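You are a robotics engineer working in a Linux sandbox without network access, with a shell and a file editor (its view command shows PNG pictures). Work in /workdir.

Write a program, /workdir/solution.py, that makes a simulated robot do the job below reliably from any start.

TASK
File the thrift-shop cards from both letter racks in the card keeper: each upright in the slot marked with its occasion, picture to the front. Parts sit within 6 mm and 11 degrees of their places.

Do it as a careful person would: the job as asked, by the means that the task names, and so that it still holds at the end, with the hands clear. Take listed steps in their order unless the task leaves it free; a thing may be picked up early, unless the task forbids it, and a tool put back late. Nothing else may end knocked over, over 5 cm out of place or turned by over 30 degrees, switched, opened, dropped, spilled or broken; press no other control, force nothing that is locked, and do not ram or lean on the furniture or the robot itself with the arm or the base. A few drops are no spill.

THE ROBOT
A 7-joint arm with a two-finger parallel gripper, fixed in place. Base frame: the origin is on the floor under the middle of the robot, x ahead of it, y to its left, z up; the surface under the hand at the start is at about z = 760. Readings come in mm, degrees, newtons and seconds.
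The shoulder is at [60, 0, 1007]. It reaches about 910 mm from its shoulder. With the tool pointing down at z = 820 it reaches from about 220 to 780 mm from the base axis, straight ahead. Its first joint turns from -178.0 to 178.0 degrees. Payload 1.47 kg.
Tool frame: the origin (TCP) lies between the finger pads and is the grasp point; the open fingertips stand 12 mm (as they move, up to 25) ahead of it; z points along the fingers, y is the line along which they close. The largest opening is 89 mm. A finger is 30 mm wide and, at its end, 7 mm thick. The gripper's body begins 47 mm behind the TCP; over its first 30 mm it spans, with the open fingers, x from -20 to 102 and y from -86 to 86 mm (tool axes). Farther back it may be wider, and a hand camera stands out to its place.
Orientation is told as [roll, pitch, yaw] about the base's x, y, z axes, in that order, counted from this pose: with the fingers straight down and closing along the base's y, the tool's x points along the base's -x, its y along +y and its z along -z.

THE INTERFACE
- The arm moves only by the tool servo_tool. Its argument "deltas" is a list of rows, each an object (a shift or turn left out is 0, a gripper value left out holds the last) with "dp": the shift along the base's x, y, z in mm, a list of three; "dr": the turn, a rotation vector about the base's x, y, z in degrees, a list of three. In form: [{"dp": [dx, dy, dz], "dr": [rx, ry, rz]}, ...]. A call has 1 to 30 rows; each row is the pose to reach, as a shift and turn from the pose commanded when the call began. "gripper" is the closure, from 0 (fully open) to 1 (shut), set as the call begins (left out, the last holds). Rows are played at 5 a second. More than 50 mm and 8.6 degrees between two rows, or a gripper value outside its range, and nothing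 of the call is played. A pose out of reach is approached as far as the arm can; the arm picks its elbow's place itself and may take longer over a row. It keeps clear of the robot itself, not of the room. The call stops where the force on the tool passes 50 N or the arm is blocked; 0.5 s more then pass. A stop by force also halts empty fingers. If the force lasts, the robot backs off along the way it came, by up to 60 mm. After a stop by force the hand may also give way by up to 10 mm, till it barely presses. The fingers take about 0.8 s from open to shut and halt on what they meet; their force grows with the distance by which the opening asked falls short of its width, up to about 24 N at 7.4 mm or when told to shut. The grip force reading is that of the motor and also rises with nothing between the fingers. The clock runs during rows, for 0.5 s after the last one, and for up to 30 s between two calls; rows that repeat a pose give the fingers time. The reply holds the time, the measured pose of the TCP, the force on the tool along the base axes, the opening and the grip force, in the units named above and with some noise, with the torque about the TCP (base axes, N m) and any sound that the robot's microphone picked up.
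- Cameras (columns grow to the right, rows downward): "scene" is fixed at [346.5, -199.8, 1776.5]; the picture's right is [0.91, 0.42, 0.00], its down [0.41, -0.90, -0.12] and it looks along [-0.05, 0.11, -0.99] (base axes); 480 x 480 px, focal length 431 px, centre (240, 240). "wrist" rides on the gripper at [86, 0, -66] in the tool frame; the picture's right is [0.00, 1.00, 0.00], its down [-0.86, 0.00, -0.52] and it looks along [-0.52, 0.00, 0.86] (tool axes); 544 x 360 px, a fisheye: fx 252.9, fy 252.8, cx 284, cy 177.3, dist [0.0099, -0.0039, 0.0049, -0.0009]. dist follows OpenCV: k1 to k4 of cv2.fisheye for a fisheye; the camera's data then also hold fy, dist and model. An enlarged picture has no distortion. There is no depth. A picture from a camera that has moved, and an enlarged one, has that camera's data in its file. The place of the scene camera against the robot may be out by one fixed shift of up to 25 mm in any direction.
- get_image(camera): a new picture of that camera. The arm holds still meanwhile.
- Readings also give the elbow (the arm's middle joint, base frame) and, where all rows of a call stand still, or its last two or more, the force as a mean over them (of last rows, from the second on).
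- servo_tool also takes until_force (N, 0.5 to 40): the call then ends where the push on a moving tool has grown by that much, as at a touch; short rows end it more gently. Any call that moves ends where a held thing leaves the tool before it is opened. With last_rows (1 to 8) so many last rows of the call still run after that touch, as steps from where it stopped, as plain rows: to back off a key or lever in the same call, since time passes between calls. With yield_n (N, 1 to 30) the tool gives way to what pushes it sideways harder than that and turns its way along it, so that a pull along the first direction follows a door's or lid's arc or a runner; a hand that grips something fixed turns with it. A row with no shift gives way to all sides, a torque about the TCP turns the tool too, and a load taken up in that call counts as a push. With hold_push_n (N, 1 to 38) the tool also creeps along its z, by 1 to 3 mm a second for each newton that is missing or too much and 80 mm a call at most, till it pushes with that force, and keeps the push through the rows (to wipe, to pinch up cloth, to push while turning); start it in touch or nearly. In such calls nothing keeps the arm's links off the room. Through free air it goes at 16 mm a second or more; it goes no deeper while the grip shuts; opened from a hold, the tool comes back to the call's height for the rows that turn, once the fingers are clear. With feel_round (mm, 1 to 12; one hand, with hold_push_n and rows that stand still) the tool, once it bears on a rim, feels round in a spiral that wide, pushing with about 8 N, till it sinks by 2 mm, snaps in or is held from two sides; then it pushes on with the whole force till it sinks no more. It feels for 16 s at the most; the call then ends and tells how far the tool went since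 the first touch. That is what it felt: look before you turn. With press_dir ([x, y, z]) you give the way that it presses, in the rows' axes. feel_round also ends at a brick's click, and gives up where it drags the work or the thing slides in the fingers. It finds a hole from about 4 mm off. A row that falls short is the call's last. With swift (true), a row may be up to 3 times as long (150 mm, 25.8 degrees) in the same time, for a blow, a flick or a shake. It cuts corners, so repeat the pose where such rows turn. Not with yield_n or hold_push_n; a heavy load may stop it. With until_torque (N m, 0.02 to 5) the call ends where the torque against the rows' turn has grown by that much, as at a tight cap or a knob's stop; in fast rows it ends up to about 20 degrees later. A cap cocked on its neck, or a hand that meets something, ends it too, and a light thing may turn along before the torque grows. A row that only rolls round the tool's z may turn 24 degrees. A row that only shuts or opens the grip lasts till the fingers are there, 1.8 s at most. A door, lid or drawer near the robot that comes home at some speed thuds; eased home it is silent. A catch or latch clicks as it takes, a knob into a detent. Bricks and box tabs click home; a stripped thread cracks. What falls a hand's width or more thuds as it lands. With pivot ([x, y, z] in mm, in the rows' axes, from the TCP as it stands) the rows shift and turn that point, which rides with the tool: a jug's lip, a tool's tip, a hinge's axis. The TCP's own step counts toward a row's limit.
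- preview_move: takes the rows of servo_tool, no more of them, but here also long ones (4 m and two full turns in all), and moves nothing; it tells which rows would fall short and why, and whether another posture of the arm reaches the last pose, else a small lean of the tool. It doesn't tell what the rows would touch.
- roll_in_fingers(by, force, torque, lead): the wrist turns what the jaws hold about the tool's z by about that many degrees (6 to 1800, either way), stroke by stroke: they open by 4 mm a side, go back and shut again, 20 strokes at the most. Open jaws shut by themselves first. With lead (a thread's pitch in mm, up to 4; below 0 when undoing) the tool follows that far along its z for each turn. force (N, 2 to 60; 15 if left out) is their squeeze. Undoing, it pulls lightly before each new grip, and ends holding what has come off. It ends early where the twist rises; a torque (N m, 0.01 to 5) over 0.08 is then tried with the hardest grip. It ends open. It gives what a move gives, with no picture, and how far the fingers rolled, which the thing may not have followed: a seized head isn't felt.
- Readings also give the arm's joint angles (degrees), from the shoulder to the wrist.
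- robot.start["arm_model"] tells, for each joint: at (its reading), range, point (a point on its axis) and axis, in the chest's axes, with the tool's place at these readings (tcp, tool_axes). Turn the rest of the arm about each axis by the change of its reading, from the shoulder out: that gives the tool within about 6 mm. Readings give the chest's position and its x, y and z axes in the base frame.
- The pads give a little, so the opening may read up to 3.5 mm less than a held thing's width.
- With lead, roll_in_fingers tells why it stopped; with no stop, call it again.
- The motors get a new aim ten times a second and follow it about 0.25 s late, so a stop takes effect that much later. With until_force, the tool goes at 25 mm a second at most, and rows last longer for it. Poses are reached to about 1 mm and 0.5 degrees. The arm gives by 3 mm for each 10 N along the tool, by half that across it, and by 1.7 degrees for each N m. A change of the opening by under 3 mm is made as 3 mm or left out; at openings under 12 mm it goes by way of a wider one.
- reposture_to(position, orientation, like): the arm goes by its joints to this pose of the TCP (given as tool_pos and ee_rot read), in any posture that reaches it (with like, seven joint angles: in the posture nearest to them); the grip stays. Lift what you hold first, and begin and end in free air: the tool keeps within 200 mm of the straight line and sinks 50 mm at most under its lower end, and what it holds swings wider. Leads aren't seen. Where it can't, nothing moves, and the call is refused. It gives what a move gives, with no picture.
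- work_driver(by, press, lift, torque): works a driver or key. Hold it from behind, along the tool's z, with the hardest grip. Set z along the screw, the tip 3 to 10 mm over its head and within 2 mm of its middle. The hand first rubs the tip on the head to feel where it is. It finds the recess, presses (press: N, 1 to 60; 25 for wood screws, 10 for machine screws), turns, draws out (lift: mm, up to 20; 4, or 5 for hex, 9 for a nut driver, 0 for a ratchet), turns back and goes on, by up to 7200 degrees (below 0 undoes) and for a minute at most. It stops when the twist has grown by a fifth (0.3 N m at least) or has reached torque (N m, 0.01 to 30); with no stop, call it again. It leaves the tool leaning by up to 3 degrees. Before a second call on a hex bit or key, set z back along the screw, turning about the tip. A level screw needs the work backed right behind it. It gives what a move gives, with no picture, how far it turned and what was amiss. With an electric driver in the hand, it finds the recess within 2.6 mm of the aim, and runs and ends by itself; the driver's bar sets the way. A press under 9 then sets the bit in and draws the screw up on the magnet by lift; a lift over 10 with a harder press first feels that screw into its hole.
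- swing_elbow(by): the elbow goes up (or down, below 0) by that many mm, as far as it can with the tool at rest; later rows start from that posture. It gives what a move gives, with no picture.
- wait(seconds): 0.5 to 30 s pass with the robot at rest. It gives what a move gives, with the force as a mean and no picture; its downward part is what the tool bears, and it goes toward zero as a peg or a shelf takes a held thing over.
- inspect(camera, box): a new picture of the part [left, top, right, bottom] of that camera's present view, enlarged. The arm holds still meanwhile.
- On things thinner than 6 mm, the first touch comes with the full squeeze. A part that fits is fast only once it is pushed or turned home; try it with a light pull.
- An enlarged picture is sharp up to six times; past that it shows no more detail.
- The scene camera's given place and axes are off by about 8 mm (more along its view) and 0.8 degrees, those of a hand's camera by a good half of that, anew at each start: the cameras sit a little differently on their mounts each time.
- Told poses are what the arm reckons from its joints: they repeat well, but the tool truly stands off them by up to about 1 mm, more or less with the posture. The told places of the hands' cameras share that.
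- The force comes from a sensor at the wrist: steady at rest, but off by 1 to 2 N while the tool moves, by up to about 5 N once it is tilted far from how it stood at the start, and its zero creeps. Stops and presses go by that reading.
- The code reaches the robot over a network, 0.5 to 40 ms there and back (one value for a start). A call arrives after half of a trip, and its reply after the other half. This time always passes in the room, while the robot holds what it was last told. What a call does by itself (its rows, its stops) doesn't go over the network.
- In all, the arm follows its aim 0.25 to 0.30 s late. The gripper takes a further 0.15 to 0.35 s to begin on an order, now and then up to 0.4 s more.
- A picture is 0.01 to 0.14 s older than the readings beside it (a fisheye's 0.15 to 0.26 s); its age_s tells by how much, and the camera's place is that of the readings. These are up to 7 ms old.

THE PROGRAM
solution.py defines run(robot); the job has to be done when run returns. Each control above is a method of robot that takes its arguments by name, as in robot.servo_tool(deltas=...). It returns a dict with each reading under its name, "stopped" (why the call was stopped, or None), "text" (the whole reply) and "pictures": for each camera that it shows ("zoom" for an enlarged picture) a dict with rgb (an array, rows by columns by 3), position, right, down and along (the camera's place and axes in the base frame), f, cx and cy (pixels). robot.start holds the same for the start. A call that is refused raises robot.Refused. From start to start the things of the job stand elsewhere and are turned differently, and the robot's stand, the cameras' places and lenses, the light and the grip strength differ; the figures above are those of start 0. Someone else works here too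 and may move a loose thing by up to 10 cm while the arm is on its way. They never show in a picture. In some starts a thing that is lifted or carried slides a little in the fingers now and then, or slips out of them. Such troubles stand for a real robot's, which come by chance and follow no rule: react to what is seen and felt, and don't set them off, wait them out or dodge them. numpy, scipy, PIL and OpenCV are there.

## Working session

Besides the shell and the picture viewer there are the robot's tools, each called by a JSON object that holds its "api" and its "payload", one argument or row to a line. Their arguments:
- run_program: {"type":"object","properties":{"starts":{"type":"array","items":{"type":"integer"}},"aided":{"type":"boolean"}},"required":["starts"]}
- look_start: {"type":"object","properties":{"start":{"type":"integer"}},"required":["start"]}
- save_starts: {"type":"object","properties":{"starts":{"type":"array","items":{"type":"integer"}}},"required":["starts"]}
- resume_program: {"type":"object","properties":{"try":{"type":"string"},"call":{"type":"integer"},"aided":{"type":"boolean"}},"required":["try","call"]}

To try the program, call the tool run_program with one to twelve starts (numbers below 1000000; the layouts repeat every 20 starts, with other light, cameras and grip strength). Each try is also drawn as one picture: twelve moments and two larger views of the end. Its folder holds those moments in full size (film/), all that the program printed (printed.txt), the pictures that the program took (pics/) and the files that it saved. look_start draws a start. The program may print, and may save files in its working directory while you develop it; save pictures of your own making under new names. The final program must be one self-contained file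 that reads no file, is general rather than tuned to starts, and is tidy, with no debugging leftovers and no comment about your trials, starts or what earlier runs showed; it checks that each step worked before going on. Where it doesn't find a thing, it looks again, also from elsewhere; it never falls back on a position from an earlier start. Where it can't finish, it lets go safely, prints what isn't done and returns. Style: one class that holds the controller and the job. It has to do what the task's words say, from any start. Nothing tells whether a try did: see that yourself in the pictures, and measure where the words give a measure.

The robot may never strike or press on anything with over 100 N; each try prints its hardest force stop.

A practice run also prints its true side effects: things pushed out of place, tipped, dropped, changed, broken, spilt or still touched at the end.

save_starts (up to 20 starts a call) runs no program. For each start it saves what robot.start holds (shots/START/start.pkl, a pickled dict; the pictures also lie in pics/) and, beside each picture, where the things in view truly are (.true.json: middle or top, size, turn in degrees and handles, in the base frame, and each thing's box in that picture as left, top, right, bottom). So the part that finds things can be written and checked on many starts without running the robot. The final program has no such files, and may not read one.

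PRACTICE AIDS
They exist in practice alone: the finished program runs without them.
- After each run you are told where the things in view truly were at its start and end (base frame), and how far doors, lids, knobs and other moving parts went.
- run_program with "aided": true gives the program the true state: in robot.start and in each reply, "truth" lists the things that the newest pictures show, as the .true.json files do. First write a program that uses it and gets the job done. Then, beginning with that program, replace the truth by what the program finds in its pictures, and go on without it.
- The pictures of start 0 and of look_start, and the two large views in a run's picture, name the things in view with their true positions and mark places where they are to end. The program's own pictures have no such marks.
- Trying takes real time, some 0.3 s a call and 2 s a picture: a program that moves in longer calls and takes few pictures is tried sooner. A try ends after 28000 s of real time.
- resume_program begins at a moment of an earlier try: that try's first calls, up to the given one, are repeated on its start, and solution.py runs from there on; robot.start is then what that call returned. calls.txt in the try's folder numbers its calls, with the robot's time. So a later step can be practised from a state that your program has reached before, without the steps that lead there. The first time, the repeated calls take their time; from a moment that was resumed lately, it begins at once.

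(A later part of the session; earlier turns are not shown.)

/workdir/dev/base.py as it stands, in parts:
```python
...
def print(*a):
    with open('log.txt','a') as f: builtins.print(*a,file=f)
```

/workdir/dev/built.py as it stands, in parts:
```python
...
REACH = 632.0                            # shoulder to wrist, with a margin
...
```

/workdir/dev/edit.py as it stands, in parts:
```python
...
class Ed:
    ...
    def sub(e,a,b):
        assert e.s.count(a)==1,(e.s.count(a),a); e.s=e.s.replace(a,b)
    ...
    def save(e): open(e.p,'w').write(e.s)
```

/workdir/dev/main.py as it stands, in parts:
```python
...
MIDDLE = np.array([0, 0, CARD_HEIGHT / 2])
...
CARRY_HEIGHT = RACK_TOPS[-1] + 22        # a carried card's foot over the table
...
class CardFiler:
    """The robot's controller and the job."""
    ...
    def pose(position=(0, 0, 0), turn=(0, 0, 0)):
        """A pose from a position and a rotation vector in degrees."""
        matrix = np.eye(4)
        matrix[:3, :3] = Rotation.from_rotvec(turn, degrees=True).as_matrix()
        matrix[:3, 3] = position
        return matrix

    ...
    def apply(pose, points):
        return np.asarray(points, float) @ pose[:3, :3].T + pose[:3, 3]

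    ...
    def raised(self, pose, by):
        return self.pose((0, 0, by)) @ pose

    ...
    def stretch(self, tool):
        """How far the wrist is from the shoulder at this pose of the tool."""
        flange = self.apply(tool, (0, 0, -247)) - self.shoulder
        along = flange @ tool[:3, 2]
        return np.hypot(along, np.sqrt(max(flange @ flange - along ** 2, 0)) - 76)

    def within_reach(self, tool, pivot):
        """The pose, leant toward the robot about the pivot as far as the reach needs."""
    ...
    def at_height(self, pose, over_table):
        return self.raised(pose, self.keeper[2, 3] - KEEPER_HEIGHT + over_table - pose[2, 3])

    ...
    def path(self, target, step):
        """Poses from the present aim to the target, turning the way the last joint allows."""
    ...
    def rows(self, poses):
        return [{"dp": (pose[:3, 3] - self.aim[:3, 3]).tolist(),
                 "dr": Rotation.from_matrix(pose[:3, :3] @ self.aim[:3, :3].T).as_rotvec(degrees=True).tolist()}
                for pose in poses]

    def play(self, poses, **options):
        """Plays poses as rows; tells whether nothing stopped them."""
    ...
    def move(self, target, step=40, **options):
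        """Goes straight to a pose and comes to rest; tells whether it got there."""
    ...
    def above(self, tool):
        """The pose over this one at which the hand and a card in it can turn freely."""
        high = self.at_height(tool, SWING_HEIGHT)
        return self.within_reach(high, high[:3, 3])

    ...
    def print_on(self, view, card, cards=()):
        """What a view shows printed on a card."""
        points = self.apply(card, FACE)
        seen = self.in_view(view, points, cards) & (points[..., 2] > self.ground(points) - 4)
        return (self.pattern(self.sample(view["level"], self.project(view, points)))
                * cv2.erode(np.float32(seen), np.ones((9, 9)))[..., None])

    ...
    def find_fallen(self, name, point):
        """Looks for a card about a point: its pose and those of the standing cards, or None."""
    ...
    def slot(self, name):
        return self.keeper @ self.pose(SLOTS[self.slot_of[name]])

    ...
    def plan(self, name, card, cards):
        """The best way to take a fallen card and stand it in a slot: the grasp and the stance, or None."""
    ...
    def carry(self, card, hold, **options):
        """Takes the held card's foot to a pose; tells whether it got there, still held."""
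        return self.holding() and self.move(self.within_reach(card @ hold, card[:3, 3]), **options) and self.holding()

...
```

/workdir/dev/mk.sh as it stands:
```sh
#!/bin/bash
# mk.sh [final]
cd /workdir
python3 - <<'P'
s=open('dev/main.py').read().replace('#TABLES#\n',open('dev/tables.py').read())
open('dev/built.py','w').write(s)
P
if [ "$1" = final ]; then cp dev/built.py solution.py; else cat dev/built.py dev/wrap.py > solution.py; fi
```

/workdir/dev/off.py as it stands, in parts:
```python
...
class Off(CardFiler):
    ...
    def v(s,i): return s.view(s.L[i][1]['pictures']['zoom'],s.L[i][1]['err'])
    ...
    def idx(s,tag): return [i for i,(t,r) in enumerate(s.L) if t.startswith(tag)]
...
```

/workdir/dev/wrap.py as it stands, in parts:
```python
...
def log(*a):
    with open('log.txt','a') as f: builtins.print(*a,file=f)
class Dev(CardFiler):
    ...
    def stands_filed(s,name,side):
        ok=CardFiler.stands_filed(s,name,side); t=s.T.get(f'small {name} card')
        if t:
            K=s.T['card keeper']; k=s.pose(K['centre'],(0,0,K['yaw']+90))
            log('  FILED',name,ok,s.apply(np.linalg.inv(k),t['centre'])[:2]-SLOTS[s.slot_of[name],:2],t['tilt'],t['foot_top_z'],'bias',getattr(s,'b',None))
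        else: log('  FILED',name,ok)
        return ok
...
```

```bash
cd /workdir; sed -n 790,1122p dev/main.py
```

```text
        return None

    def obstacles(self, about, cards):
        """Points on these cards and on the ground about a pose."""
        axis = np.arange(-220, 221, 6.0)
        grid = about[:3, 3] + np.stack(np.meshgrid(axis, axis, 0), -1).reshape(-1, 3)
        grid[:, 2] = self.ground(grid)
        blocks = grid[grid[:, 2] > TABLE_Z]
        return np.concatenate([grid, blocks - (0, 0, 10), blocks - (0, 0, 20), *(self.apply(c, SHEET) for c in cards)])

    def clearance(self, tool, opening, points, parts=FINGERS + BODY):
        """How far the hand keeps from these points."""
        local = self.apply(np.linalg.inv(tool), points)
        x, y, z = local[local[:, 2] < FINGER_TIP + 10].T
        return min(np.max([low - x, x - high, abs(y) - width - growth * opening, z - front], 0).min(initial=10)
                   for low, high, width, growth, front in parts)

    def edge_grips(self):
        """Grips all round a card: the frame in the middle of the pinch, its depth and its area."""
        for angle in range(-180, 180, 15):
            frame = self.pose(MIDDLE, (angle, 0, 0))
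            _, across, out = self.apply(np.linalg.inv(frame), SHEET).T
            for offset, depth in itertools.product(range(-70, 71, 10), (11, 16, 24, 33)):
                strip = out[abs(across - offset) < 15]
                area = 16 * np.count_nonzero(strip > strip.max(initial=-99) - depth + 2)
                if area > 170:
                    yield angle, frame @ self.pose((0, offset, strip.max() - depth / 2)), depth, area

    def grasps(self, card, cards):
        """The best clear grasp of a fallen card from each way. A lying card is scooped by a steeper tool."""
        seat, lying = self.seat_of(card), abs(card[2, 0]) > 0.7
        points, sheet = self.obstacles(card, cards), self.apply(card, SHEET)
        best = {}
        for (angle, frame, depth, area), side, scoop in itertools.product(
                self.edge_grips(), (1, -1), (0, 15, 30, 45) if lying else (0,)):
            hand = self.pose((0, 0, FINGER_TIP - depth / 2 + GRIP_DEPTH - CARD_HEIGHT)) @ self.grip_pose(side)
            astride = self.astride(card, seat, frame @ self.pose(turn=(0, np.sign(card[2, 0]) * scoop, 0)) @ hand)
            if astride[2, 2] > -0.6 or self.stretch(astride) > REACH + 6:
                continue
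            opening = 10 + depth * np.sin(np.radians(scoop))
            pinch = self.raised(astride, 12) if scoop else seat @ frame @ hand
            ahead = astride @ self.pose((0, 0, -DRAW))
            room = min(self.clearance(astride, opening, points), self.clearance(astride, opening, sheet, BODY))
            if room > 1.5:
                room = min(room, self.clearance(pinch, opening, points),
                           *(self.clearance(self.raised(ahead, rise), opening, sheet) for rise in (0, 25, 50)))
            merit = min(room, 5) + min(area, 600) / 150 - scoop / 15 - 3 * astride[2, 2]
            if room > 1.5 and merit > best.get((angle, side, scoop), {"merit": -99})["merit"]:
                best[angle, side, scoop] = dict(merit=merit, grip=frame @ hand, scoop=scoop, opening=opening,
                                                astride=astride, pinch=pinch, angle=angle, depth=depth, room=room,
                                                pull=DRAW * (np.eye(3)[2] if lying else self.uphill(seat)))
        return list(best.values())

    def stances(self, name, turn):
        """Where a card can stand, turned so far in its plane: a place on a slot's floor and its pose there."""
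        if turn == 0:
            yield self.slot(name), np.eye(4)
            return
        taken = [self.slot_of[other] for other in self.filed]
        free = [index for index in range(len(SLOTS)) if index not in taken]
        for index, facing, sign in itertools.product(free, (0, 180), (1, -1)):
            card = self.pose(turn=(0, 0, facing)) @ self.pose(turn=(sign * turn, 0, 0))
            corners = self.apply(card, CORNERS)
            low = corners[:2].mean(0) + (0, 0, -CARD_HEIGHT) if turn == 180 else corners[np.argmin(corners[:, 2])]
            way = 0 if turn == 180 else np.sign(corners[:, 1].mean() - low[1])
            left = way * (SLOT_LENGTH / 2 - KEEPER_DEPTH / np.tan(np.radians(abs(90 - turn) - 2)))
            if way * SLOTS[index, 1] >= 0 or (index + 6) % 12 in free:
                yield self.keeper @ self.pose(SLOTS[index] + (0, left, 0)), self.pose(-low) @ card

    def choose_stance(self, name, grip, turns, points):
        """The first of these turns at which the hand can stand a card in a slot: it, the place and the hold."""
        for turn in turns:
            options = [(self.clearance(place @ card @ grip, RELEASE_OPENING + 4, points), place, card @ grip)
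                       for place, card in self.stances(name, turn)
                       if (card @ grip)[2, 2] < -0.6 and self.stretch(place @ card @ grip) < REACH]
            for room, place, hold in sorted(options, key=lambda option: -option[0])[:4]:
                if room > 1.5 and self.reaches(place @ hold):
                    return turn, place, hold
        return None

    def plan(self, name, card, cards):
        """The best way to take a fallen card and stand it in a slot: the grasp and the stance, or None."""
        points, best = self.obstacles(self.keeper, cards), (-99, None)
        for grasp in sorted(self.grasps(card, cards), key=lambda grasp: abs(grasp["angle"]) / 15 - grasp["merit"]):
            turns = [turn for turn in STANCES[bool(grasp["scoop"]):] if grasp["merit"] - turn / 15 > best[0]]
            ahead = grasp["astride"] @ self.pose((0, 0, -DRAW))
            if turns and self.reaches(ahead, grasp["astride"], self.pose(grasp["pull"]) @ grasp["pinch"]):
                stance = self.choose_stance(name, grasp["grip"], turns, points)
                if stance:
                    best = (grasp["merit"] - stance[0] / 15, (grasp, stance))
        return best[1]

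    # ---------------------------------------------------------------------- job

    def look_at_card(self, top, side, back, left, up):
        """A picture of a standing card, with the TCP this far from the middle of its top edge."""
        tool = top @ self.pose((back, side * left, up + GRIP_DEPTH - CARD_HEIGHT)) @ self.grip_pose(side)
        self.travel(self.within_reach(tool, top[:3, 3]), gripper=1 - PICK_OPENING / FULL_OPENING)
        return self.look(self.apply(top, CORNERS * (1, 1, 0.83) - (5, 0, 0.83 * CARD_HEIGHT)), margin=25)

    def examine(self, top, side, play):
        """Looks at a standing card from the front and from above: its pose and its occasion, or None."""
        views = [self.look_at_card(top, side, -70, -25, 95), self.look_at_card(top, side, 0, 0, 60)]
        card, scores = self.fit_card(views, top, side, play)
        title = scores[-1, 0] > 0.2 and self.read_title(views[0], card)
        if not title:
            return None
        name, left = title
        card = card @ self.pose((0, left, 0))
        self.faces.setdefault(name, self.print_on(views[0], card))
        return card, name

    def let_go(self):
        self.set_opening(max(RELEASE_OPENING, self.reading["opening"]))
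        self.move(self.aim @ self.pose((0, 0, -DRAW)), 8)

    def pick(self, astride, pinch, opening, pull, force):
        """Goes astride a card, pinches it and draws it out; tells whether it is in the hand."""
        self.set_opening(opening)
        if (self.move(astride @ self.pose((0, 0, -DRAW)), 10, until_force=4) and self.move(astride, 5, until_force=3)
                and self.move(pinch, 4)):
            unloaded = self.reading["ft_force"][2]
            self.set_opening(0)
            drawn = self.holding() and self.move(self.pose(pull) @ pinch, 5, until_force=force)
            if drawn and self.holding() and unloaded - self.reading["ft_force"][2] < 2:
                return True
            if self.holding():
                self.move(pinch, 3, until_force=6)
        self.let_go()
        return False

    def carry(self, card, hold, **options):
        """Takes the held card's foot to a pose; tells whether it got there, still held."""
        return self.holding() and self.move(self.within_reach(card @ hold, card[:3, 3]), **options) and self.holding()

    def carry_over(self, place, hold):
        """Takes the held card up, clear of all others, and over a place."""
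        return (self.carry(self.at_height(self.aim @ np.linalg.inv(hold), CARRY_HEIGHT), hold)
                and self.carry(self.at_height(place, CARRY_HEIGHT), hold))

    def stand(self, place, hold):
        """Feels the held card down into a slot and leaves it against the back wall; tells whether it went in."""
        if (self.carry_over(place, hold) and self.carry(self.raised(place, 80), hold, step=5, until_force=3)
                and self.carry(self.raised(place, KEEPER_DEPTH + 10), hold, step=5, until_force=3)
                and self.move(self.raised(place, 6) @ hold, 2, until_force=2.5)):
            self.move(self.raised(place, -8) @ hold, 1, until_force=2)
        if not self.holding():
            return False
        gap = (np.linalg.inv(place) @ self.tool() @ np.linalg.inv(hold))[2, 3]
        self.note("depth", gap)
        if gap > 13:
            self.move(self.raised(self.aim, 15))
            return False
        rest = place @ self.pose((2, 0, gap), (0, 0.6, 0)) @ hold
        self.play([self.raised(self.aim, 1.5)] * 2 + [self.raised(rest, 1.5)] * 2 + [self.raised(rest, 0.3)] * 2)
        self.let_go()
        return True

    def swing_over(self, place, hold):
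        """Lifts the held card high and turns it as it is to stand at a place."""
        return all(self.holding() and self.move(pose) for pose in (self.above(self.aim), self.above(place @ hold)))

    def put_aside(self, name, grip, cards):
        """Stands a card that is still held on a corner in a free slot, or else lays it on the keeper."""
        stance = self.holding() and self.choose_stance(name, grip, STANCES[1:], self.obstacles(self.keeper, cards))
        if stance and self.swing_over(*stance[1:]) and self.stand(*stance[1:]):
            return
        if self.holding():
            self.move(self.at_height(self.aim, 0), 5, until_force=2.5)
            self.let_go()

    def insert(self, name, grip, side):
        """Measures how the card is held and stands it in its slot; tells whether it went in."""
        hold = grip
        for nudge in (0, 0, 2, -2, 4, -4):
            if not self.carry_over(self.keeper @ self.pose((0, side * 35, 0)), grip):
                break
            self.check_keeper(side)
            self.note("keeper", self.keeper)
            seen = self.measure_hold(grip, side)
            hold = hold if seen is None else seen
            if self.stand(self.slot(name) @ self.pose((0, nudge, 0)), hold):
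                return True
        return False

    def straighten(self, card, name, side):
        """Pushes a leaning card's top to just past upright with the open fingers."""
        grip = self.pose((0, 0, GRIP_DEPTH + FINGER_TIP - 9)) @ self.grip_pose(side)
        slot = self.slot(name)
        lean = self.apply(np.linalg.inv(slot) @ card, 2 * MIDDLE)[0]
        start, end = (slot @ self.pose((back, 0, 0)) @ grip
                      for back in (lean, -np.sign(lean) * (RELEASE_OPENING / 2 + 3)))
        self.set_opening(RELEASE_OPENING)
        if self.move(self.raised(start, 20)) and self.move(start, 4, until_force=2):
            self.move(end, 2, until_force=3)
        self.move(self.raised(self.aim, DRAW), 8)

    def check_filed(self, name):
        """Tells whether this occasion's card stands in its slot, and straightens it if it leans."""
        side = 1 if self.reading["joint angles"][6] < 0 else -1
        slot = self.slot(name)
        self.filed.discard(name)
        for attempt in range(3):
            card, title = self.examine(self.top_of(slot), side, 14) or (None, None)
            if title != name:
                self.filed.discard(name)
                return False
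            self.filed.add(name)
            lean = self.apply(np.linalg.inv(slot) @ card, 2 * MIDDLE)[0]
            self.note("lean", lean)
            if abs(lean) < 7.5 or attempt == 2:
                return True
            self.straighten(card, name, side)

    def retrieve(self, name, points):
        """Finds a card that went astray near one of these points and files it; tells whether it is filed."""
        for _ in range(7):
            found = next(filter(None, (self.find_fallen(name, point) for point in points)), None)
            if not found:
                return False
            card, cards = found
            points = [self.apply(card, MIDDLE), self.keeper[:3, 3]]
            if np.linalg.norm(self.apply(card - self.slot(name), CORNERS), axis=1).max() < 16:
                return self.check_filed(name)
            plan = self.plan(name, card, cards)
            if not plan:
                if not self.drag(name, card, cards):
                    return False
                continue
            grasp, (turn, place, hold) = plan
            self.note("plan", {k: grasp[k] for k in ("merit", "angle", "depth", "room", "scoop")}, turn, place)
            self.travel(self.above(grasp["astride"] @ self.pose((0, 0, -DRAW))))
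            if self.pick(grasp["astride"], grasp["pinch"], grasp["opening"], grasp["pull"], 8):
                stood = self.swing_over(place, hold) and any(self.stand(place @ self.pose((0, nudge, 0)), hold)
                                                             for nudge in (0, 3, -3, 6, -6))
                if not stood:
                    self.put_aside(name, grasp["grip"], cards)
                points.insert(0, self.aim[:3, 3])
                if turn == 0 and self.check_filed(name):
                    return True
            self.move(self.above(self.aim))
        return False

    def drag(self, name, card, cards):
        """Drags a lying card by a fingertip till it juts out to be scooped; tells whether there was a way."""
        if abs(card[2, 0]) < 0.9:
            return False
        points = self.obstacles(card, cards)
        for length, angle in itertools.product((25, 40, 60, 90), range(0, 360, 45)):
            shift = card[:3, :3] @ self.apply(self.pose(turn=(angle, 0, 0)), (0, 0, length))
            moved = self.pose(shift) @ card
            track = np.linspace(self.apply(card, MIDDLE) - self.unit(shift) * 12, self.apply(moved, MIDDLE)
                                + self.unit(shift) * 12, 8)
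            swept = [abs(self.apply(np.linalg.inv(self.pose(shift * share) @ card), points - (0, 0, 6)) - MIDDLE)
                     for share in (0.5, 1)]
            if (shift[2] > 2 or (track[:, 2] - self.ground(track)).max() > 10
                    or any((near < CORNERS[2] - MIDDLE + (3, 0, 0)).all(1).any() for near in swept)):
                continue
            for side in (1, -1):
                tool = self.pose(track[0] + (0, 0, FINGER_TIP + 10), (0, 0, self.heading(self.keeper)))
                tool[:3, :3] = tool[:3, :3] @ self.grip_pose(side)[:3, :3]
                ends = (tool, self.pose(shift) @ tool)
                if (min(self.clearance(end, 0, points) for end in ends) > 2 and self.reaches(*ends)
                        and self.plan(name, moved, cards)):
                    self.note("drag", shift)
                    self.travel(self.above(tool), gripper=1.0)
                    if self.move(tool, 10, until_force=4):
                        self.move(self.raised(tool, -16), 1.5, until_force=2)
                        self.play(self.path(self.pose(shift) @ self.aim, 2.5), hold_push_n=2.5)
                    self.aim = self.tool()
                    self.move(self.above(self.aim))
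                    return True
        return False

    def file_card(self, card, name, side):
        """Takes a card from its rack to its slot; tells whether all went as planned."""
        seat = self.seat_of(card)
        grip = self.choose_grip(seat, name, side)
        if grip is None:
            return False
        self.racked[side] = [other for other in self.racked.get(side, [])
                             if np.linalg.norm(other[:3, 3] - seat[:3, 3]) > RACK_PITCH / 2]
        if not self.pick(self.astride(card, seat, grip), seat @ grip, PICK_OPENING, (0, 0, DRAW), 3):
            seen = self.examine(self.top_of(seat) @ self.pose((RACK_LEAN / 2, 0, 0)), side, 20)
            if not seen or seen[1] != name:
                self.retrieve(name, [seat[:3, 3]])
            return False
        if self.insert(name, grip, side) and self.check_filed(name):
            return True
        self.put_aside(name, grip, [self.slot(other) for other in self.filed])
        points = [self.aim[:3, 3], self.keeper[:3, 3], seat[:3, 3]]
        self.let_go()
        self.retrieve(name, points)
        return False

    def missing(self):
        return [name for name in TITLES if name not in self.filed]

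    def empty_rack(self, place, side):
        """Files the cards that stand about a place, and looks afresh after each setback."""
        setbacks = [0] * len(RACK_TOPS)
        while self.missing():
            for step, (score, top) in enumerate(self.survey(place, side)):
                if score < 0.1 or setbacks[step] >= 3 or not self.missing():
                    continue
                seen = self.examine(top, side, 6)
                if (seen or score > 0.35) and not (seen and self.file_card(*seen, side)):
                    setbacks[step] += 1
                    break
            else:
                return

    def run(self):
        if not self.find_keeper():
            print("Not done: the card keeper was not found.")
            return
        for back, left in RACK_PLACES:
            places = [(self.keeper @ self.pose((back, side * left, 0)), side) for side in (1, -1)]
            places = [(place, 1 if self.bearing(place) < self.heading(self.keeper) else -1) for place, _ in places]
            places.sort(key=lambda place: np.linalg.norm(place[0][:3, 3] - self.shoulder))
            if self.missing():
                self.survey(*places[1])
            for place in places:
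                self.empty_rack(*place)
        for name in sorted(self.filed, key=self.slot_of.get):
            if not self.check_filed(name):
                self.retrieve(name, [self.slot(name)[:3, 3]])
        self.travel(self.overlook(self.keeper, 90 if self.reading["joint angles"][6] > 0 else -90, 280))
        print("Not filed: " + ", ".join(self.missing()) if self.missing() else "All cards are filed.")


def run(robot):
    CardFiler(robot).run()
```

```bash
cd /workdir; for f in wrap drop sum off sf edit; do echo "#### $f"; cat dev/$f.py; done; cut -c1-150 dev/tables.py | head -20; wc dev/tables.py
```

```text
#### wrap


# ---- development logging ----
import builtins, pickle, traceback
np.set_printoptions(precision=2, suppress=True, linewidth=250)
def log(*a):
    with open('log.txt','a') as f: builtins.print(*a,file=f)
class Dev(CardFiler):
    def __init__(s,r):
        CardFiler.__init__(s,r); s.pics=[]; s.T={}; s.up(r.start); s.cur=None
    def up(s,r):
        for t in r.get('truth',[]): s.T[t['name']]=t
    def note(s,*a):
        log('   ',*[ (np.r_[x[:3,3],s.heading(x)] if getattr(x,'shape',0)==(4,4) else (x.ravel() if hasattr(x,'ravel') else x)) for x in a])
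    def look(s,points,margin=12):
        import sys
        tag=sys._getframe(1).f_code.co_name
        real=s.robot; got=[]
        class P:
            def inspect(_,**k): got.append(real.inspect(**k)); return got[-1]
        s.robot=P()
        try: v=CardFiler.look(s,points,margin)
        finally: s.robot=real
        r=got[0]; s.up(r)
        s.pics.append((f'{tag} {s.cur}',dict(pictures=dict(r['pictures']),truth=r.get('truth'),err=s.mount_error,tool=s.tool(),keeper=s.keeper,points=np.array(points),args={k:x for k,x in sys._getframe(1).f_locals.items() if k in('top','side','hold','card','level','guess','name')})))
        return v
    def play(s,poses,**o):
        ok=CardFiler.play(s,poses,**o); r=s.reading
        e=np.linalg.inv(poses[-1])@s.tool()
        with open('moves.txt','a') as f: builtins.print(r['time'],len(poses),o,r['tool_pos'],r['ee_rot'],'err',e[:3,3],Rotation.from_matrix(e[:3,:3]).as_rotvec(degrees=True),r['ft_force'],r['opening'],r['joint angles'],round(s.stretch(poses[-1])),r['stopped'],file=f)
        if not ok and not('as much as was asked' in str(r['stopped']) and o.get('until_force')==2): log('  STOP',r['time'],r['tool_pos'],o,str(r['stopped'])[:90])
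        return ok
    def calibrate(s,g,si):
        ok=CardFiler.calibrate(s,g,si)
        log('calib',ok,[len(x[2]) for x in si],s.mount_error[:3,3],Rotation.from_matrix(s.mount_error[:3,:3]).as_rotvec(degrees=True),s.T.get('card keeper',{}).get('centre')); 
        if ok: s.note('keeper',s.keeper)
        return ok
    def examine(s,top,side,play):
        s.cur=None; r=CardFiler.examine(s,top,side,play); s.cur=r and r[1]
        s.pics[-1][1]['found']=r
        if s.T and r:
            card=r[0]; c=s.apply(card,(0,0,63.5)); t=min((t for k,t in s.T.items() if k.startswith('small')),key=lambda t:np.linalg.norm(c-t['centre']))
            tn=t['name'][6:-5]; log('card',r[1],'' if tn==r[1] else 'WRONG '+tn,'err',(c-t['centre'])@card[:3,:3],round(s.heading(card)-t['yaw']-90,1))
        else: log('card',s.cur)
        return r

    def measure_hold(s,hold,side):
        h=CardFiler.measure_hold(s,hold,side)
        t=s.T.get(f'small {s.cur} card')
        if t and h is not None:
            c=s.tool()@np.linalg.inv(h); log('    holderr',(s.apply(c,(0,0,63.5))-t['centre'])@c[:3,:3],t['tilt'],round(float(np.degrees(np.arccos(min(1,c[2,2])))),1))
        return h
    def stands_filed(s,name,side):
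        ok=CardFiler.stands_filed(s,name,side); t=s.T.get(f'small {name} card')
        if t:
            K=s.T['card keeper']; k=s.pose(K['centre'],(0,0,K['yaw']+90))
            log('  FILED',name,ok,s.apply(np.linalg.inv(k),t['centre'])[:2]-SLOTS[s.slot_of[name],:2],t['tilt'],t['foot_top_z'],'bias',getattr(s,'b',None))
        else: log('  FILED',name,ok)
        return ok
def run(robot):
    d=Dev(robot)
    try: d.run()
    except Exception: log(traceback.format_exc()); raise
    finally: pickle.dump(d.pics,open('log.pkl','wb')); log('done',len(d.filed))
#### drop

# ---- development: forced drops ----
import random
class Dropped(Exception): pass
class Drop(Dev):
    def insert(s,name,grip,side,seat):
        s.count=getattr(s,'count',0)+1
        if s.count not in s.plan: return Dev.insert(s,name,grip,side,seat)
        rnd=s.rnd
        now=s.aim@np.linalg.inv(grip)
        places=[s.at_height(now,CARRY_HEIGHT),s.at_height(s.keeper@s.pose((0,side*35,0)),CARRY_HEIGHT),s.at_height(s.slot(name),CARRY_HEIGHT),s.raised(s.slot(name),45)]
        leg=rnd.choices(range(4),[2,5,2,1])[0]
        for p in places[:leg]: s.carry(p,grip)
        p=places[leg]; rows=s.path(s.within_reach(p@grip,p[:3,3]),40)
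        k=rnd.randrange(len(rows))
        if k>1: s.play(rows[:k-1])
        s.play(rows[max(k-1,0):]+[rows[-1]]*2,gripper=1-9/89)
        s.robot.wait(seconds=1.5)
        at=rows[k]@np.linalg.inv(grip)
        s.move(s.raised(s.aim,max(0,1060-s.aim[2,3])))
        s.cur=name
        for spot in (at,):
            lv=s.at_height(s.keeper@s.pose((*s.apply(np.linalg.inv(s.keeper),spot[:3,3])[:2],0)),70)
            for b,l in ((0,0),(-110,0),(110,0),(0,90),(0,-90),(-70,70),(-70,-70)):
                s.travel(s.overlook(lv@s.pose((b,l,0)),-90*side,260),gripper=0.0)
                s.stray(lv)
        t=s.T[f'small {name} card']; K=s.keeper
        log('DROP',s.count,name,'leg',leg,k,len(rows),'at',s.apply(np.linalg.inv(K),at[:3,3]).round(),'end',s.apply(np.linalg.inv(K),t['centre']).round(),'tilt',t['tilt'],t['foot_top_z'],'yaw',round((t['yaw']+90-s.heading(K)+180)%360-180),'time',s.reading['time'])
        pickle.dump(dict(err=s.mount_error,keeper=s.keeper,slot_of=s.slot_of,filed=s.filed,name=name,at=at,side=side,T=dict(s.T),time=s.reading['time']),open(f'state{s.count}.pkl','wb'))
        raise Dropped
    def stray(s,lv):
        return s.look(s.apply(lv,[(a,b,0) for a in(-150,150) for b in(-150,150)]),margin=0)
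def run(robot):
    d=Drop(robot); d.rnd=random.Random(int(np.asarray(robot.start['pictures']['scene']['rgb']).sum()))
    d.plan=[d.rnd.randint(1,11)]
    try: d.run()
    except Dropped: pass
    except Exception: log(traceback.format_exc()); raise
    finally: pickle.dump(d.pics,open('log.pkl','wb')); log('done',len(d.filed))
#### sum
import re,sys,numpy as np
for run in sys.argv[1:]:
    T=open(run+'/log.txt').read()
    F=np.array([[float(m[1]),float(m[2])] for m in re.finditer(r'FILED .* True \[\s*(\S+)\s+(\S+)\s*\]',T)]).reshape(-1,2)
    H=[round(float(m[1])) for m in re.finditer(r'hold \[\s*(\S+)',T) if float(m[1])>1.5]
    lost=[m[1] for m in re.finditer(r'STOP (\S+ \[.*?\]).*left the tool',T)]
    print(run[5:],T.strip().split('\n')[-1],'off',np.abs(F).max(0) if len(F) else '','slides',H,'lost',lost,'retries',len(re.findall(r'depth \[(1[2-9]|[2-9]\d)',T)),'surveys',T.count('rack ['),'none',T.count('card None'),'blocked',T.count('blocked'),'WRONG'*T.count('WRONG'),'grips',set(re.findall(r'grip (\d+ \d+)',T))-{'0 0'} or '','Traceback'*T.count('Traceback'))
#### off
import sys,pickle,glob; sys.path.insert(0,'dev')
from built import *
np.set_printoptions(precision=2,suppress=True,linewidth=200)
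class Rb:
    def __init__(s,n): s.start=pickle.load(open(f'shots/{int(n)%20}/start.pkl','rb'))
class Off(CardFiler):
    def __init__(s,run):
        CardFiler.__init__(s,Rb(run.split('start')[-1])); s.L=pickle.load(open(run+'/log.pkl','rb')); s.notes=[]; s.run_=run
    def at(s,i):
        s.i=i; t,r=s.L[i]; s.mount_error=r['err']; s.keeper=r['keeper']; s._tool=r['tool']; s.notes=[]; return r
    def tool(s): return getattr(s,'_tool',None) if hasattr(s,'_tool') else CardFiler.tool(s)
    def v(s,i): return s.view(s.L[i][1]['pictures']['zoom'],s.L[i][1]['err'])
    def look(s,*a,**k): s.i+=1; return s.v(s.i-1)
    def note(s,*a): s.notes.append(a)
    def idx(s,tag): return [i for i,(t,r) in enumerate(s.L) if t.startswith(tag)]
    def truth(s,i): return {t['name']:t for t in (s.L[i][1]['truth'] or [])}
#### sf
import sys,pickle,cv2,numpy as np,re
sys.path.insert(0,'dev')
# sf.py regex cols scale max run...
rx,cols,sc,mx=sys.argv[1],int(sys.argv[2]),float(sys.argv[3]),int(sys.argv[4])
ims=[]
for run in sys.argv[5:]:
    k=0
    for t,r in pickle.load(open(run+'/log.pkl','rb')):
        if re.search(rx,t) and k<mx:
            k+=1
            for c in r['pictures'].values():
                i=cv2.resize(c['rgb'][...,::-1],None,fx=sc,fy=sc,interpolation=cv2.INTER_AREA).copy(); cv2.putText(i,run.split('start')[-1]+' '+t,(5,15),0,0.45,(0,255,0),1); ims.append(i)
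W=max(i.shape[1] for i in ims);rows=[]
for k in range(0,len(ims),cols):
    g=ims[k:k+cols]; H=max(i.shape[0] for i in g)
    r=np.zeros((H,W*cols,3),np.uint8)
    for j,i in enumerate(g): r[:i.shape[0],j*W:j*W+i.shape[1]]=i
    rows.append(r)
cv2.imwrite('pics/m.png',np.vstack(rows))
#### edit
import re
class Ed:
    def __init__(e,p='/workdir/dev/main.py'): e.p=p; e.s=open(p).read()
    def sub(e,a,b):
        assert e.s.count(a)==1,(e.s.count(a),a); e.s=e.s.replace(a,b)
    def method(e,name,new):
        m=re.search(r'    def '+name+r'\(.*?(?=\n    def |\n    @static|\n    # ---|\n\ndef run)',e.s,re.S); assert m,name
        e.s=e.s[:m.start()]+(new.strip('\n')+'\n' if new else '')+e.s[m.end()+(0 if new else 1):]
    def save(e): open(e.p,'w').write(e.s)
# The ink of each label's word, row by row, one hexadecimal digit a cell.
LABEL_SIZE = (3, 30)
LABELS = {
    "christmas": "0989463898a68a864d3c2781e359800b225dabbdb593951b1fad96fa2870088b56498385858a1918a7796b58b2",
    "birthday": "0898474a8945e3a3496b7809a192900aaa685cac22d0c89b682c2bb26f20098777494832b0a34a6b7878771a00",
    "thank-you": "03b27172690b3656700647678480800190a6b2aa2caa6f6002d4827790a0018071758669295571009156838580",
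    "get-well": "078774c427d30092c383d6294067000c3465d304b0007b9ab1f61a4068000787b5c413a0002e1971d629736b41",
    "wedding": "084a856b945d6b3f6b3b3d6479978004dccd2ca26b0e4e0c5d3dbc9d447000f46d0b935d6b3f6c2b3b1b7897d0",
    "new baby": "09654b5283c2700c6915d1888592910aac5d607b9b500d7c2ba59ab53f40082a4b513b1c100c695a5988850a00",
    "easter": "0994206d405947339a42d641a85a200bb412b4a11687206a02f630b98a2009942873853859506802d541a52b30",
    "halloween": "291a1e5560b059a487a77b3b64c4602e7c5da670c19567aecb6c2d64ff80181a86b7a3c66aa469685b3a647770",
    "valentine": "1a191c71b02b43c293d6487745a62008973bb2c02d42dbc0b2498bc7b71002f28695d53c4373c0a2387396a620",
    "good luck": "19656793968598406519094884a6503825a378a1c66560651b0a7611ef10196967939685983058396848849370",
    "new home": "1d395b373c4800b184a6b3e18988201ebe5d23cbc800d7d5e1b7f7cb99101a3d4b30d2b400b184b6a59a688820",
    "other": "009748815e625b01d44d431c74a30000d305c01e306e45f45e420e88a100009748701d305b01d44d431c41b200",
}
# The light and dark of each card's title, likewise.
TITLE_SIZE = (4, 40)
TITLES = {
    "christmas": "13d9ac67677777643d45ea699c689c998769585018ac8eae9e4e5ee55e87dfab7ccdb8eccaecad70"
  42  104 3707 dev/tables.py
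```

```bash
cd /workdir
python3 - <<'P'
import sys; sys.path.insert(0,'dev')
from edit import Ed
e=Ed('/workdir/dev/wrap.py')
e.sub('''    def stands_filed(s,name,side):
        ok=CardFiler.stands_filed(s,name,side); t=s.T.get(f'small {name} card')''','''    def find_fallen(s,name,point):
        s.cur=name; n=len(s.pics); log('find_fallen',name,s.reading['time'],np.array(point))
        st=dict(racks=dict(s.racks),racked=dict(s.racked),faces=dict(s.faces),filed=set(s.filed),slot_of=s.slot_of,name=name,point=point)
        r=CardFiler.find_fallen(s,name,point); st['result']=r; st['T']=dict(s.T); s.pics[n][1]['state']=st
        t=s.T.get(f'small {name} card')
        if t: log('  FALLEN',name,'true',s.apply(np.linalg.inv(s.keeper),t['centre']),t['tilt'],'err',r and (s.apply(r[0],MIDDLE)-t['centre'])@r[0][:3,:3],r and round(float(np.degrees(np.arccos(min(1,r[0][2,2])))),1))
        else: log('  FALLEN',name,r and s.apply(np.linalg.inv(s.keeper)@r[0],MIDDLE))
        return r
    def retrieve(s,name,points):
        ok=CardFiler.retrieve(s,name,points); log('RETRIEVE',name,ok,s.reading['time']); return ok
    def pick(s,*a):
        ok=CardFiler.pick(s,*a)
        if not ok: log('  PICK failed',s.reading['time'])
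        return ok
    def straighten(s,*a):
        log('  STRAIGHTEN'); return CardFiler.straighten(s,*a)
    def check_filed(s,name):
        ok=CardFiler.check_filed(s,name); t=s.T.get(f'small {name} card')''')
e.sub("finally: pickle.dump(d.pics,open('log.pkl','wb')); log('done',len(d.filed))","finally: pickle.dump(d.pics,open('log.pkl','wb')); log('done',len(d.filed),d.reading['time'])")
e.save()
P
cat > dev/drop.py <<'E'

# ---- development: forced drops ----
import random
class Dropped(BaseException): pass
class Drop(Dev):
    def insert(s,name,grip,side):
        s.count=getattr(s,'count',0)+1
        if s.count not in s.when: return Dev.insert(s,name,grip,side)
        rnd=s.rnd
        now=s.aim@np.linalg.inv(grip)
        places=[s.at_height(now,CARRY_HEIGHT),s.at_height(s.keeper@s.pose((0,side*35,0)),CARRY_HEIGHT),s.at_height(s.slot(name),CARRY_HEIGHT),s.raised(s.slot(name),45)]
        leg=rnd.choices(range(4),[2,5,2,1])[0]
        for p in places[:leg]: s.carry(p,grip)
        p=places[leg]; rows=s.path(s.within_reach(p@grip,p[:3,3]),40)
        k=rnd.randrange(len(rows))
        if k>1: s.play(rows[:k-1])
        s.play(rows[max(k-1,0):k+2]+[rows[min(k+1,len(rows)-1)]]*2,gripper=1-9/89)
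        s.robot.wait(seconds=1.0)
        s.play([s.aim]*4,gripper=1.0)
        log('DROP',s.count,name,'leg',leg,k,len(rows),'time',s.reading['time'])
        s.dropped=name
        return False
    def retrieve(s,name,points):
        ok=Dev.retrieve(s,name,points)
        if STOP_AFTER and name==getattr(s,'dropped',None):
            s.move(s.above(s.aim)); raise Dropped
        return ok
STOP_AFTER=True
def run(robot):
    d=Drop(robot); d.rnd=random.Random(int(np.asarray(robot.start['pictures']['scene']['rgb']).sum()))
    d.when=[d.rnd.randint(1,11)]
    try: d.run()
    except Dropped: pass
    except Exception: log(traceback.format_exc()); raise
    finally: pickle.dump(d.pics,open('log.pkl','wb')); log('done',len(d.filed),d.reading['time'])
E
bash dev/mk.sh; python3 -c "import solution"; cat dev/stray2.py | head -60; grep -h DROP runs/011_*/log.txt; nproc
```

```text
from stray import *
class S2(S):
    def ground(self,points):
        height=np.full(points.shape[:-1],TABLE_Z)
        for top,half in self.blocks:
            inside=(abs(self.apply(np.linalg.inv(top),points)[...,:2])<half).all(-1)
            height[inside]=np.maximum(height[inside],top[2,3])
        return height
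    def rate_rims(self,views,cards,others):
        points=self.spread(cards,self.RIM); clear=points[...,2]>self.ground(points)-4
        return sum(((self.edge_strength(v,points)-0.25)*clear*self.in_view(v,points,others)).mean((1,2)) for v in views)/len(views)-(points[...,2].min((1,2))<TABLE_Z-4)
    FACE=np.stack(np.meshgrid(0,np.arange(21,124,1.5),np.arange(-39,40,1.5),indexing='ij'),-1)[0][...,[0,2,1]]
    def bandpass(self,image):
        return cv2.GaussianBlur(image,(0,0),1.2)-cv2.GaussianBlur(image,(0,0),4)
    def face_of(self,view,card,others):
        points=self.apply(card,self.FACE); seen=self.in_view(view,points,others)&(points[...,2]>self.ground(points)-4)
        return self.bandpass(self.sample(view['level'],self.project(view,points)))*cv2.erode(np.float32(seen),np.ones((9,9)))[...,None]
    def rate_face(self,views,card,face,others):
        mark=self.bandpass(-np.exp(-((self.FACE-(0,0,28))**2).sum(2)/8))[...,None]*np.ones(3)
        tot=0;W=0
        for view in views:
            eye=self.apply(np.linalg.inv(card),view['pose'][:3,3])-(0,0,CARD_HEIGHT/2)
            slant=eye[0]/np.linalg.norm(eye); w=min(abs(slant),0.3)
            tot+=w*self.likeness(self.face_of(view,card,others),face if slant<0 else mark); W+=w
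        return tot/W
def load2(run):
    f,st,views,known,t=load(run); f.__class__=S2; T={}
    for i in range(len(f.L)): T.update(f.truth(i))
    f.blocks=[(f.keeper,(93,158))]
    for k,n in (('short letter rack',5),('long letter rack',6)):
        if k in T:
            for j in range(n): f.blocks.append((f.pose((*T[k]['centre'][:2],788+6*j),(0,0,T[k]['yaw']+90))@f.pose((30*(j-(n-1)/2),0,0)),(16,54)))
    i=[i for i,(tag,r) in enumerate(f.L) if r.get('found') and r['found'][1]==st['name']][-1]
    face=f.face_of(f.v(i-1),f.L[i][1]['found'][0],[])
    return f,st,views,known,t,face
def find(f,views,known,face):
    cards=f.frames(f.find_lines(views,known)); mid=np.array([0,0,63.5])
    cen=f.spread(cards,mid)
    s=f.rate_rims(views,cards[:,:,:],[]); o=np.argsort(-s)[:3000]; cards=cards[o]; cen=cen[o]
    s=f.rate_rims(views,cards,known); taken=[f.apply(k,mid) for k in known]; P=[]
    for k in np.argsort(-s):
        if all(np.linalg.norm(cen[k]-c)>9 for c in taken):
            taken.append(cen[k]); card,r=f.polish(lambda c:f.rate_rims(views,c,known),cards[k])
            for turn in ((0,0,0),(180,0,0),(0,180,0),(0,0,180)):
                c=card@f.pose(mid,turn)@f.pose(-mid); P.append((r,f.rate_face(views,c,face,known),c))
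        if len(P)>=32: break
    return sorted(P,key=lambda p:-p[0]-p[1])
if __name__=='__main__':
  R={}
  for run in sys.argv[1:]:
    f,st,views,known,t,face=load2(run); t0=time.time()
    P=find(f,views,known,face); c=P[0][2]; R[run]=c
    print(run[-2:],st['name'],round(time.time()-t0,1),(f.apply(c,(0,0,63.5))-t['centre'])@c[:3,:3],'tilt',round(np.degrees(np.arccos(c[2,2]))),t['tilt'],[(round(float(p[0]),2),round(float(p[1]),2),round(float(np.linalg.norm(f.apply(p[2],(0,0,63.5))-t['centre'])))) for p in P[:5]])
  pickle.dump(R,open('dev/strays.pkl','wb'))
DROP 5 new baby leg 3 2 4 at [75. 52. 52.] end [69. 51. 37.] tilt 6 [768.0, 894.0] yaw 0 time 245.7
DROP 3 new home leg 1 3 8 at [-25. 114. 150.] end [ 37. 145.  -2.] tilt 90 [792.0, 793.0] yaw -5 time 155.3
DROP 3 birthday leg 0 3 4 at [ -63. -263.  150.] end [ -71. -263.   47.] tilt 9 [778.0, 904.0] yaw 10 time 152.7
DROP 3 birthday leg 2 0 2 at [-22.  44. 150.] end [-113.   46.   -8.] tilt 112 [760.0, 809.0] yaw -3 time 152.1
DROP 4 easter leg 2 0 3 at [-25.   6. 150.] end [-32.  27.  56.] tilt 20 [781.0, 919.0] yaw -3 time 197.5
DROP 7 wedding leg 1 6 8 at [-10.  -2. 150.] end [ -34. -116.   38.] tilt 90 [792.0, 873.0] yaw 90 time 323.5
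DROP 5 new baby leg 2 2 3 at [ 75.  52. 150.] end [139.  49. -15.] tilt 106 [760.0, 797.0] yaw 0 time 242.8
DROP 5 get-well leg 0 2 3 at [  24. -258.  151.] end [ -46. -259.    6.] tilt 100 [788.0, 810.0] yaw 0 time 240.4
DROP 8 new home leg 0 3 4 at [-63. 262. 151.] end [-59. 260.  48.] tilt 4 [778.0, 905.0] yaw -9 time 411.9
DROP 4 easter leg 1 6 8 at [ -4.  -1. 151.] end [13. -6. 61.] tilt 18 [793.0, 914.0] yaw -3 time 195.5
DROP 8 new home leg 0 3 4 at [-60. 294. 150.] end [-131.  287.   -5.] tilt 97 [780.0, 797.0] yaw 7 time 383.8
DROP 8 new home leg 1 6 8 at [ -7.   3. 150.] end [ -1. -53.  42.] tilt 90 [792.0, 880.0] yaw -78 time 357.5
2
```

```bash
cd /workdir; sed -n 1,200p dev/stray.py | grep -n "def load" -A16; cat > dev/tfall.py <<'E'
import time
from off import *
class F(Off):
    def look_around(s,*a): return s.views
    def reaches(s,*poses): return all(s.stretch(p)<=REACH+8 for p in poses)
def load(run):
    f=F(run); st=pickle.load(open(glob.glob(run+'/state*.pkl')[0],'rb'))
    f.mount_error=st['err']; f.keeper=st['keeper']; f.slot_of=st['slot_of']; f.filed=set(st['filed'])
    f.views=[f.v(i) for i in f.idx('stray')]; T=st['T']; name=st['name']
    for k,n,side in (('short letter rack',5,1),('long letter rack',6,-1)):
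        if k in T:
            f.racks[side]=[f.pose((*T[k]['centre'][:2],766+6*j),(0,0,T[k]['yaw']+90))@f.pose((30*(j-(n-1)/2),0,0)) for j in range(n)]
            f.racked[side]=[q for q in f.racks[side] if any(kk.startswith('small') and kk[6:-5] not in f.filed|{name} and np.linalg.norm(f.apply(q,MIDDLE)-t['centre'])<12 for kk,t in T.items())]
    i=[i for i,(tag,r) in enumerate(f.L) if r.get('found') and r['found'][1]==name][-1]
    f.faces[name]=f.print_on(f.v(i-1),f.L[i][1]['found'][0])
    return f,st,T[f'small {name} card']
if __name__=='__main__':
  R={}
  for run in sys.argv[1:]:
    f,st,t=load(run); t0=time.time(); name=st['name']
    r=f.find_fallen(name,st['at'][:3,3])
    print(run[-2:],name,round(time.time()-t0,1),[(round(float(n[2]),2),round(float(n[3].max()),2),round(float(np.linalg.norm(n[1]-t['centre'])))) for n in f.notes])
    if r:
        c=r[0]; print('    ',(f.apply(c,MIDDLE)-t['centre'])@c[:3,:3],'tilt',round(np.degrees(np.arccos(c[2,2]))),t['tilt'])
        t0=time.time(); p=f.plan(name,*r); R[run]=r
        print('    plan',round(time.time()-t0,1),p and ({k:round(float(p[0][k]),1) for k in ("merit", "angle", "depth", "room", "scoop")},p[1][0],f.apply(np.linalg.inv(f.keeper),p[1][1][:3,3])))
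  pickle.dump(R,open('dev/strays.pkl','wb'))
E
cd /workdir; time python3 dev/tfall.py runs/011_*
```

```text
81:def load(run):
82-    f=S(run); st=pickle.load(open(glob.glob(run+'/state*.pkl')[0],'rb')); I=f.idx('stray'); f.at(I[0]); f.slot_of=st['slot_of']
83-    views=[f.v(i) for i in I]; T={}
84-    for i in range(len(f.L)): T.update(f.truth(i))
85-    known=[]
86-    for k,t in T.items():
87-        if k.startswith('small') and k!=f"small {st['name']} card":
88-            n=k[6:-5]
89-            if n in st['filed']: seat=f.slot(n)
90-            else: seat=f.pose(t['centre'],(0,0,t['yaw']+90))@f.pose((-5.5,0,-63.2))
91-            leans=np.array([f.turned(seat,f.apply(seat,(0,0,11)),seat[:3,1]*a) for a in np.arange(-7,7.1,.5)])
92-            known.append(leans[np.argmax(f.rate_rims(views,leans,[]))])
93-    return f,st,views,known,T[f"small {st['name']} card"]
94-def draw(f,v,cards,lines=()):
95-    i=v['rgb'][...,::-1].astype(np.uint8).copy()
96-    for l in lines: p=f.project(v,l); cv2.line(i,tuple(p[0].astype(int)),tuple(p[1].astype(int)),(255,0,0),1)
97-    for k,c in enumerate(cards): cv2.polylines(i,[f.project(v,f.apply(c,[(0,-44.5,0),(0,44.5,0),(0,44.5,127),(0,0,127),(0,0,117),(0,0,127),(0,-44.5,127)])).round().astype(np.int32)],True,(0,255,0) if k==0 else (0,0,255),1)
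40 new baby 16.5 [(0.32, 0.0, 243), (0.3, 0.01, 123), (0.3, 0.08, 154), (0.3, 0.07, 2), (0.3, 0.01, 107), (0.3, 0.01, 104), (0.34, 0.22, 22), (0.3, 0.0, 58), (0.34, 0.22, 22)]
     [-0.51  0.68 22.03] tilt 5 6
    plan 1.7 ({'merit': 12.0, 'angle': 0.0, 'depth': 33.0, 'room': 10.0, 'scoop': 0.0}, 0, array([ 75. ,  52.5, -24.3]))
41 new home 19.5 [(0.43, 0.93, 2), (0.37, 0.13, 153), (0.37, -0.01, 110), (0.33, 0.04, 99), (0.35, 0.01, 91), (0.33, 0.06, 87), (0.34, 0.06, 114), (0.35, 0.03, 143), (0.43, 0.93, 2)]
     [-1.74  0.63 -0.96] tilt 90 90
    plan 4.2 ({'merit': 8.0, 'angle': 30.0, 'depth': 33.0, 'room': 4.9, 'scoop': 45.0}, 45, array([-75.  ,  74.44, -24.3 ]))
42 birthday 14.3 [(0.3, 0.03, 262), (0.31, 0.07, 18), (0.28, 0.18, 2), (0.26, 0.06, 244), (0.25, 0.06, 266), (0.23, 0.01, 46), (0.25, 0.05, 49), (0.22, 0.04, 44), (0.29, 0.18, 2), (0.31, 0.07, 18), (0.3, 0.03, 262)]
43 birthday 14.9 [(0.54, 0.67, 2), (0.36, 0.02, 112), (0.34, 0.01, 112), (0.33, 0.01, 140), (0.34, 0.03, 130), (0.35, -0.0, 117), (0.37, -0.01, 167), (0.33, 0.04, 154), (0.54, 0.67, 2)]
     [ 0.7   0.95 -1.48] tilt 112 112
    plan 4.5 ({'merit': 5.7, 'angle': 90.0, 'depth': 11.0, 'room': 4.1, 'scoop': 45.0}, 45, array([-75.  ,  74.44, -24.3 ]))
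44 easter 15.3 [(0.5, 0.08, 5), (0.35, 0.03, 60), (0.36, 0.03, 86), (0.32, 0.02, 83), (0.34, 0.01, 122), (0.34, 0.02, 105), (0.34, 0.0, 113), (0.34, 0.02, 106), (0.5, 0.08, 5)]
     [ 0.28 -0.68  4.61] tilt 20 20
    plan 0.8 ({'merit': 10.5, 'angle': -15.0, 'depth': 16.0, 'room': 8.5, 'scoop': 0.0}, 0, array([-75. , -52.5, -24.3]))
45 wedding 16.2 [(0.46, 0.04, 3), (0.36, 0.01, 152), (0.36, 0.0, 163), (0.35, 0.12, 170), (0.35, 0.04, 179), (0.32, -0.01, 153), (0.34, 0.02, 171), (0.33, 0.0, 191), (0.46, 0.05, 3)]
     [-0.65 -2.77  1.  ] tilt 89 90
    plan 0.9 ({'merit': 11.6, 'angle': 75.0, 'depth': 24.0, 'room': 10.0, 'scoop': 0.0}, 45, array([ 75.  , -74.44, -24.3 ]))
46 new baby 17.0 [(0.5, 0.7, 3), (0.33, 0.0, 107), (0.32, 0.03, 126), (0.34, -0.01, 268), (0.32, 0.18, 222), (0.33, 0.0, 109), (0.31, 0.01, 139), (0.29, -0.0, 288), (0.5, 0.7, 3)]
     [-1.66  1.04 -1.85] tilt 108 106
    plan 5.1 ({'merit': 5.2, 'angle': 105.0, 'depth': 16.0, 'room': 3.4, 'scoop': 45.0}, 60, array([ 75. ,  50.2, -24.3]))
47 get-well 15.3 [(0.65, 0.85, 2), (0.62, 0.81, 6), (0.46, 0.83, 3), (0.34, 0.02, 246), (0.31, 0.16, 23), (0.51, 0.19, 15), (0.29, 0.04, 230), (0.29, 0.07, 249), (0.65, 0.85, 2)]
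     [ 1.66  0.19 -0.37] tilt 99 100
    plan 3.7 None
48 new home 15.2 [(0.42, 0.1, 19), (0.36, 0.63, 3), (0.42, 0.1, 19), (0.26, 0.08, 33), (0.36, 0.67, 2)]
     [-1.26 -1.24  1.69] tilt 4 4
    plan 1.3 ({'merit': 12.0, 'angle': 0.0, 'depth': 33.0, 'room': 9.3, 'scoop': 0.0}, 0, array([ 45. , -52.5, -24.3]))
49 easter 15.2 [(0.46, 0.89, 1), (0.33, 0.01, 78), (0.34, 0.02, 88), (0.29, -0.01, 106), (0.32, 0.07, 86), (0.29, -0.01, 84), (0.28, -0.0, 81), (0.27, 0.16, 19), (0.46, 0.89, 1)]
     [-0.45  0.13 -0.67] tilt 18 18
    plan 1.0 ({'merit': 11.3, 'angle': 0.0, 'depth': 16.0, 'room': 5.5, 'scoop': 0.0}, 0, array([-75. , -52.5, -24.3]))
50 new home 16.3 [(0.64, 0.63, 2), (0.63, 0.61, 2), (0.64, 0.62, 2), (0.32, 0.23, 37), (0.31, 0.0, 132), (0.29, 0.04, 110), (0.35, 0.01, 121), (0.64, 0.63, 2)]
     [ 0.51 -0.37 -1.78] tilt 97 97
    plan 2.2 ({'merit': 7.1, 'angle': 90.0, 'depth': 16.0, 'room': 4.6, 'scoop': 45.0}, 45, array([ 45.  , -74.44, -24.3 ]))
51 new home 18.2 [(0.41, 0.87, 1), (0.28, 0.09, 16), (0.28, 0.0, 53), (0.24, 0.04, 48), (0.27, 0.15, 159), (0.26, 0.05, 43), (0.25, 0.16, 46), (0.21, 0.34, 51), (0.41, 0.87, 1)]
     [0.97 0.54 0.1 ] tilt 90 90
    plan 1.1 ({'merit': 10.5, 'angle': -90.0, 'depth': 33.0, 'room': 6.2, 'scoop': 0.0}, 45, array([ 75.  ,  30.56, -24.3 ]))
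real	3m47.317s
user	4m7.272s
sys	0m6.044s
```

```bash
cd /workdir; bash dev/mk.sh; cat dev/drop.py >> solution.py; python3 -c "import solution"
```

```text
(no output)
```

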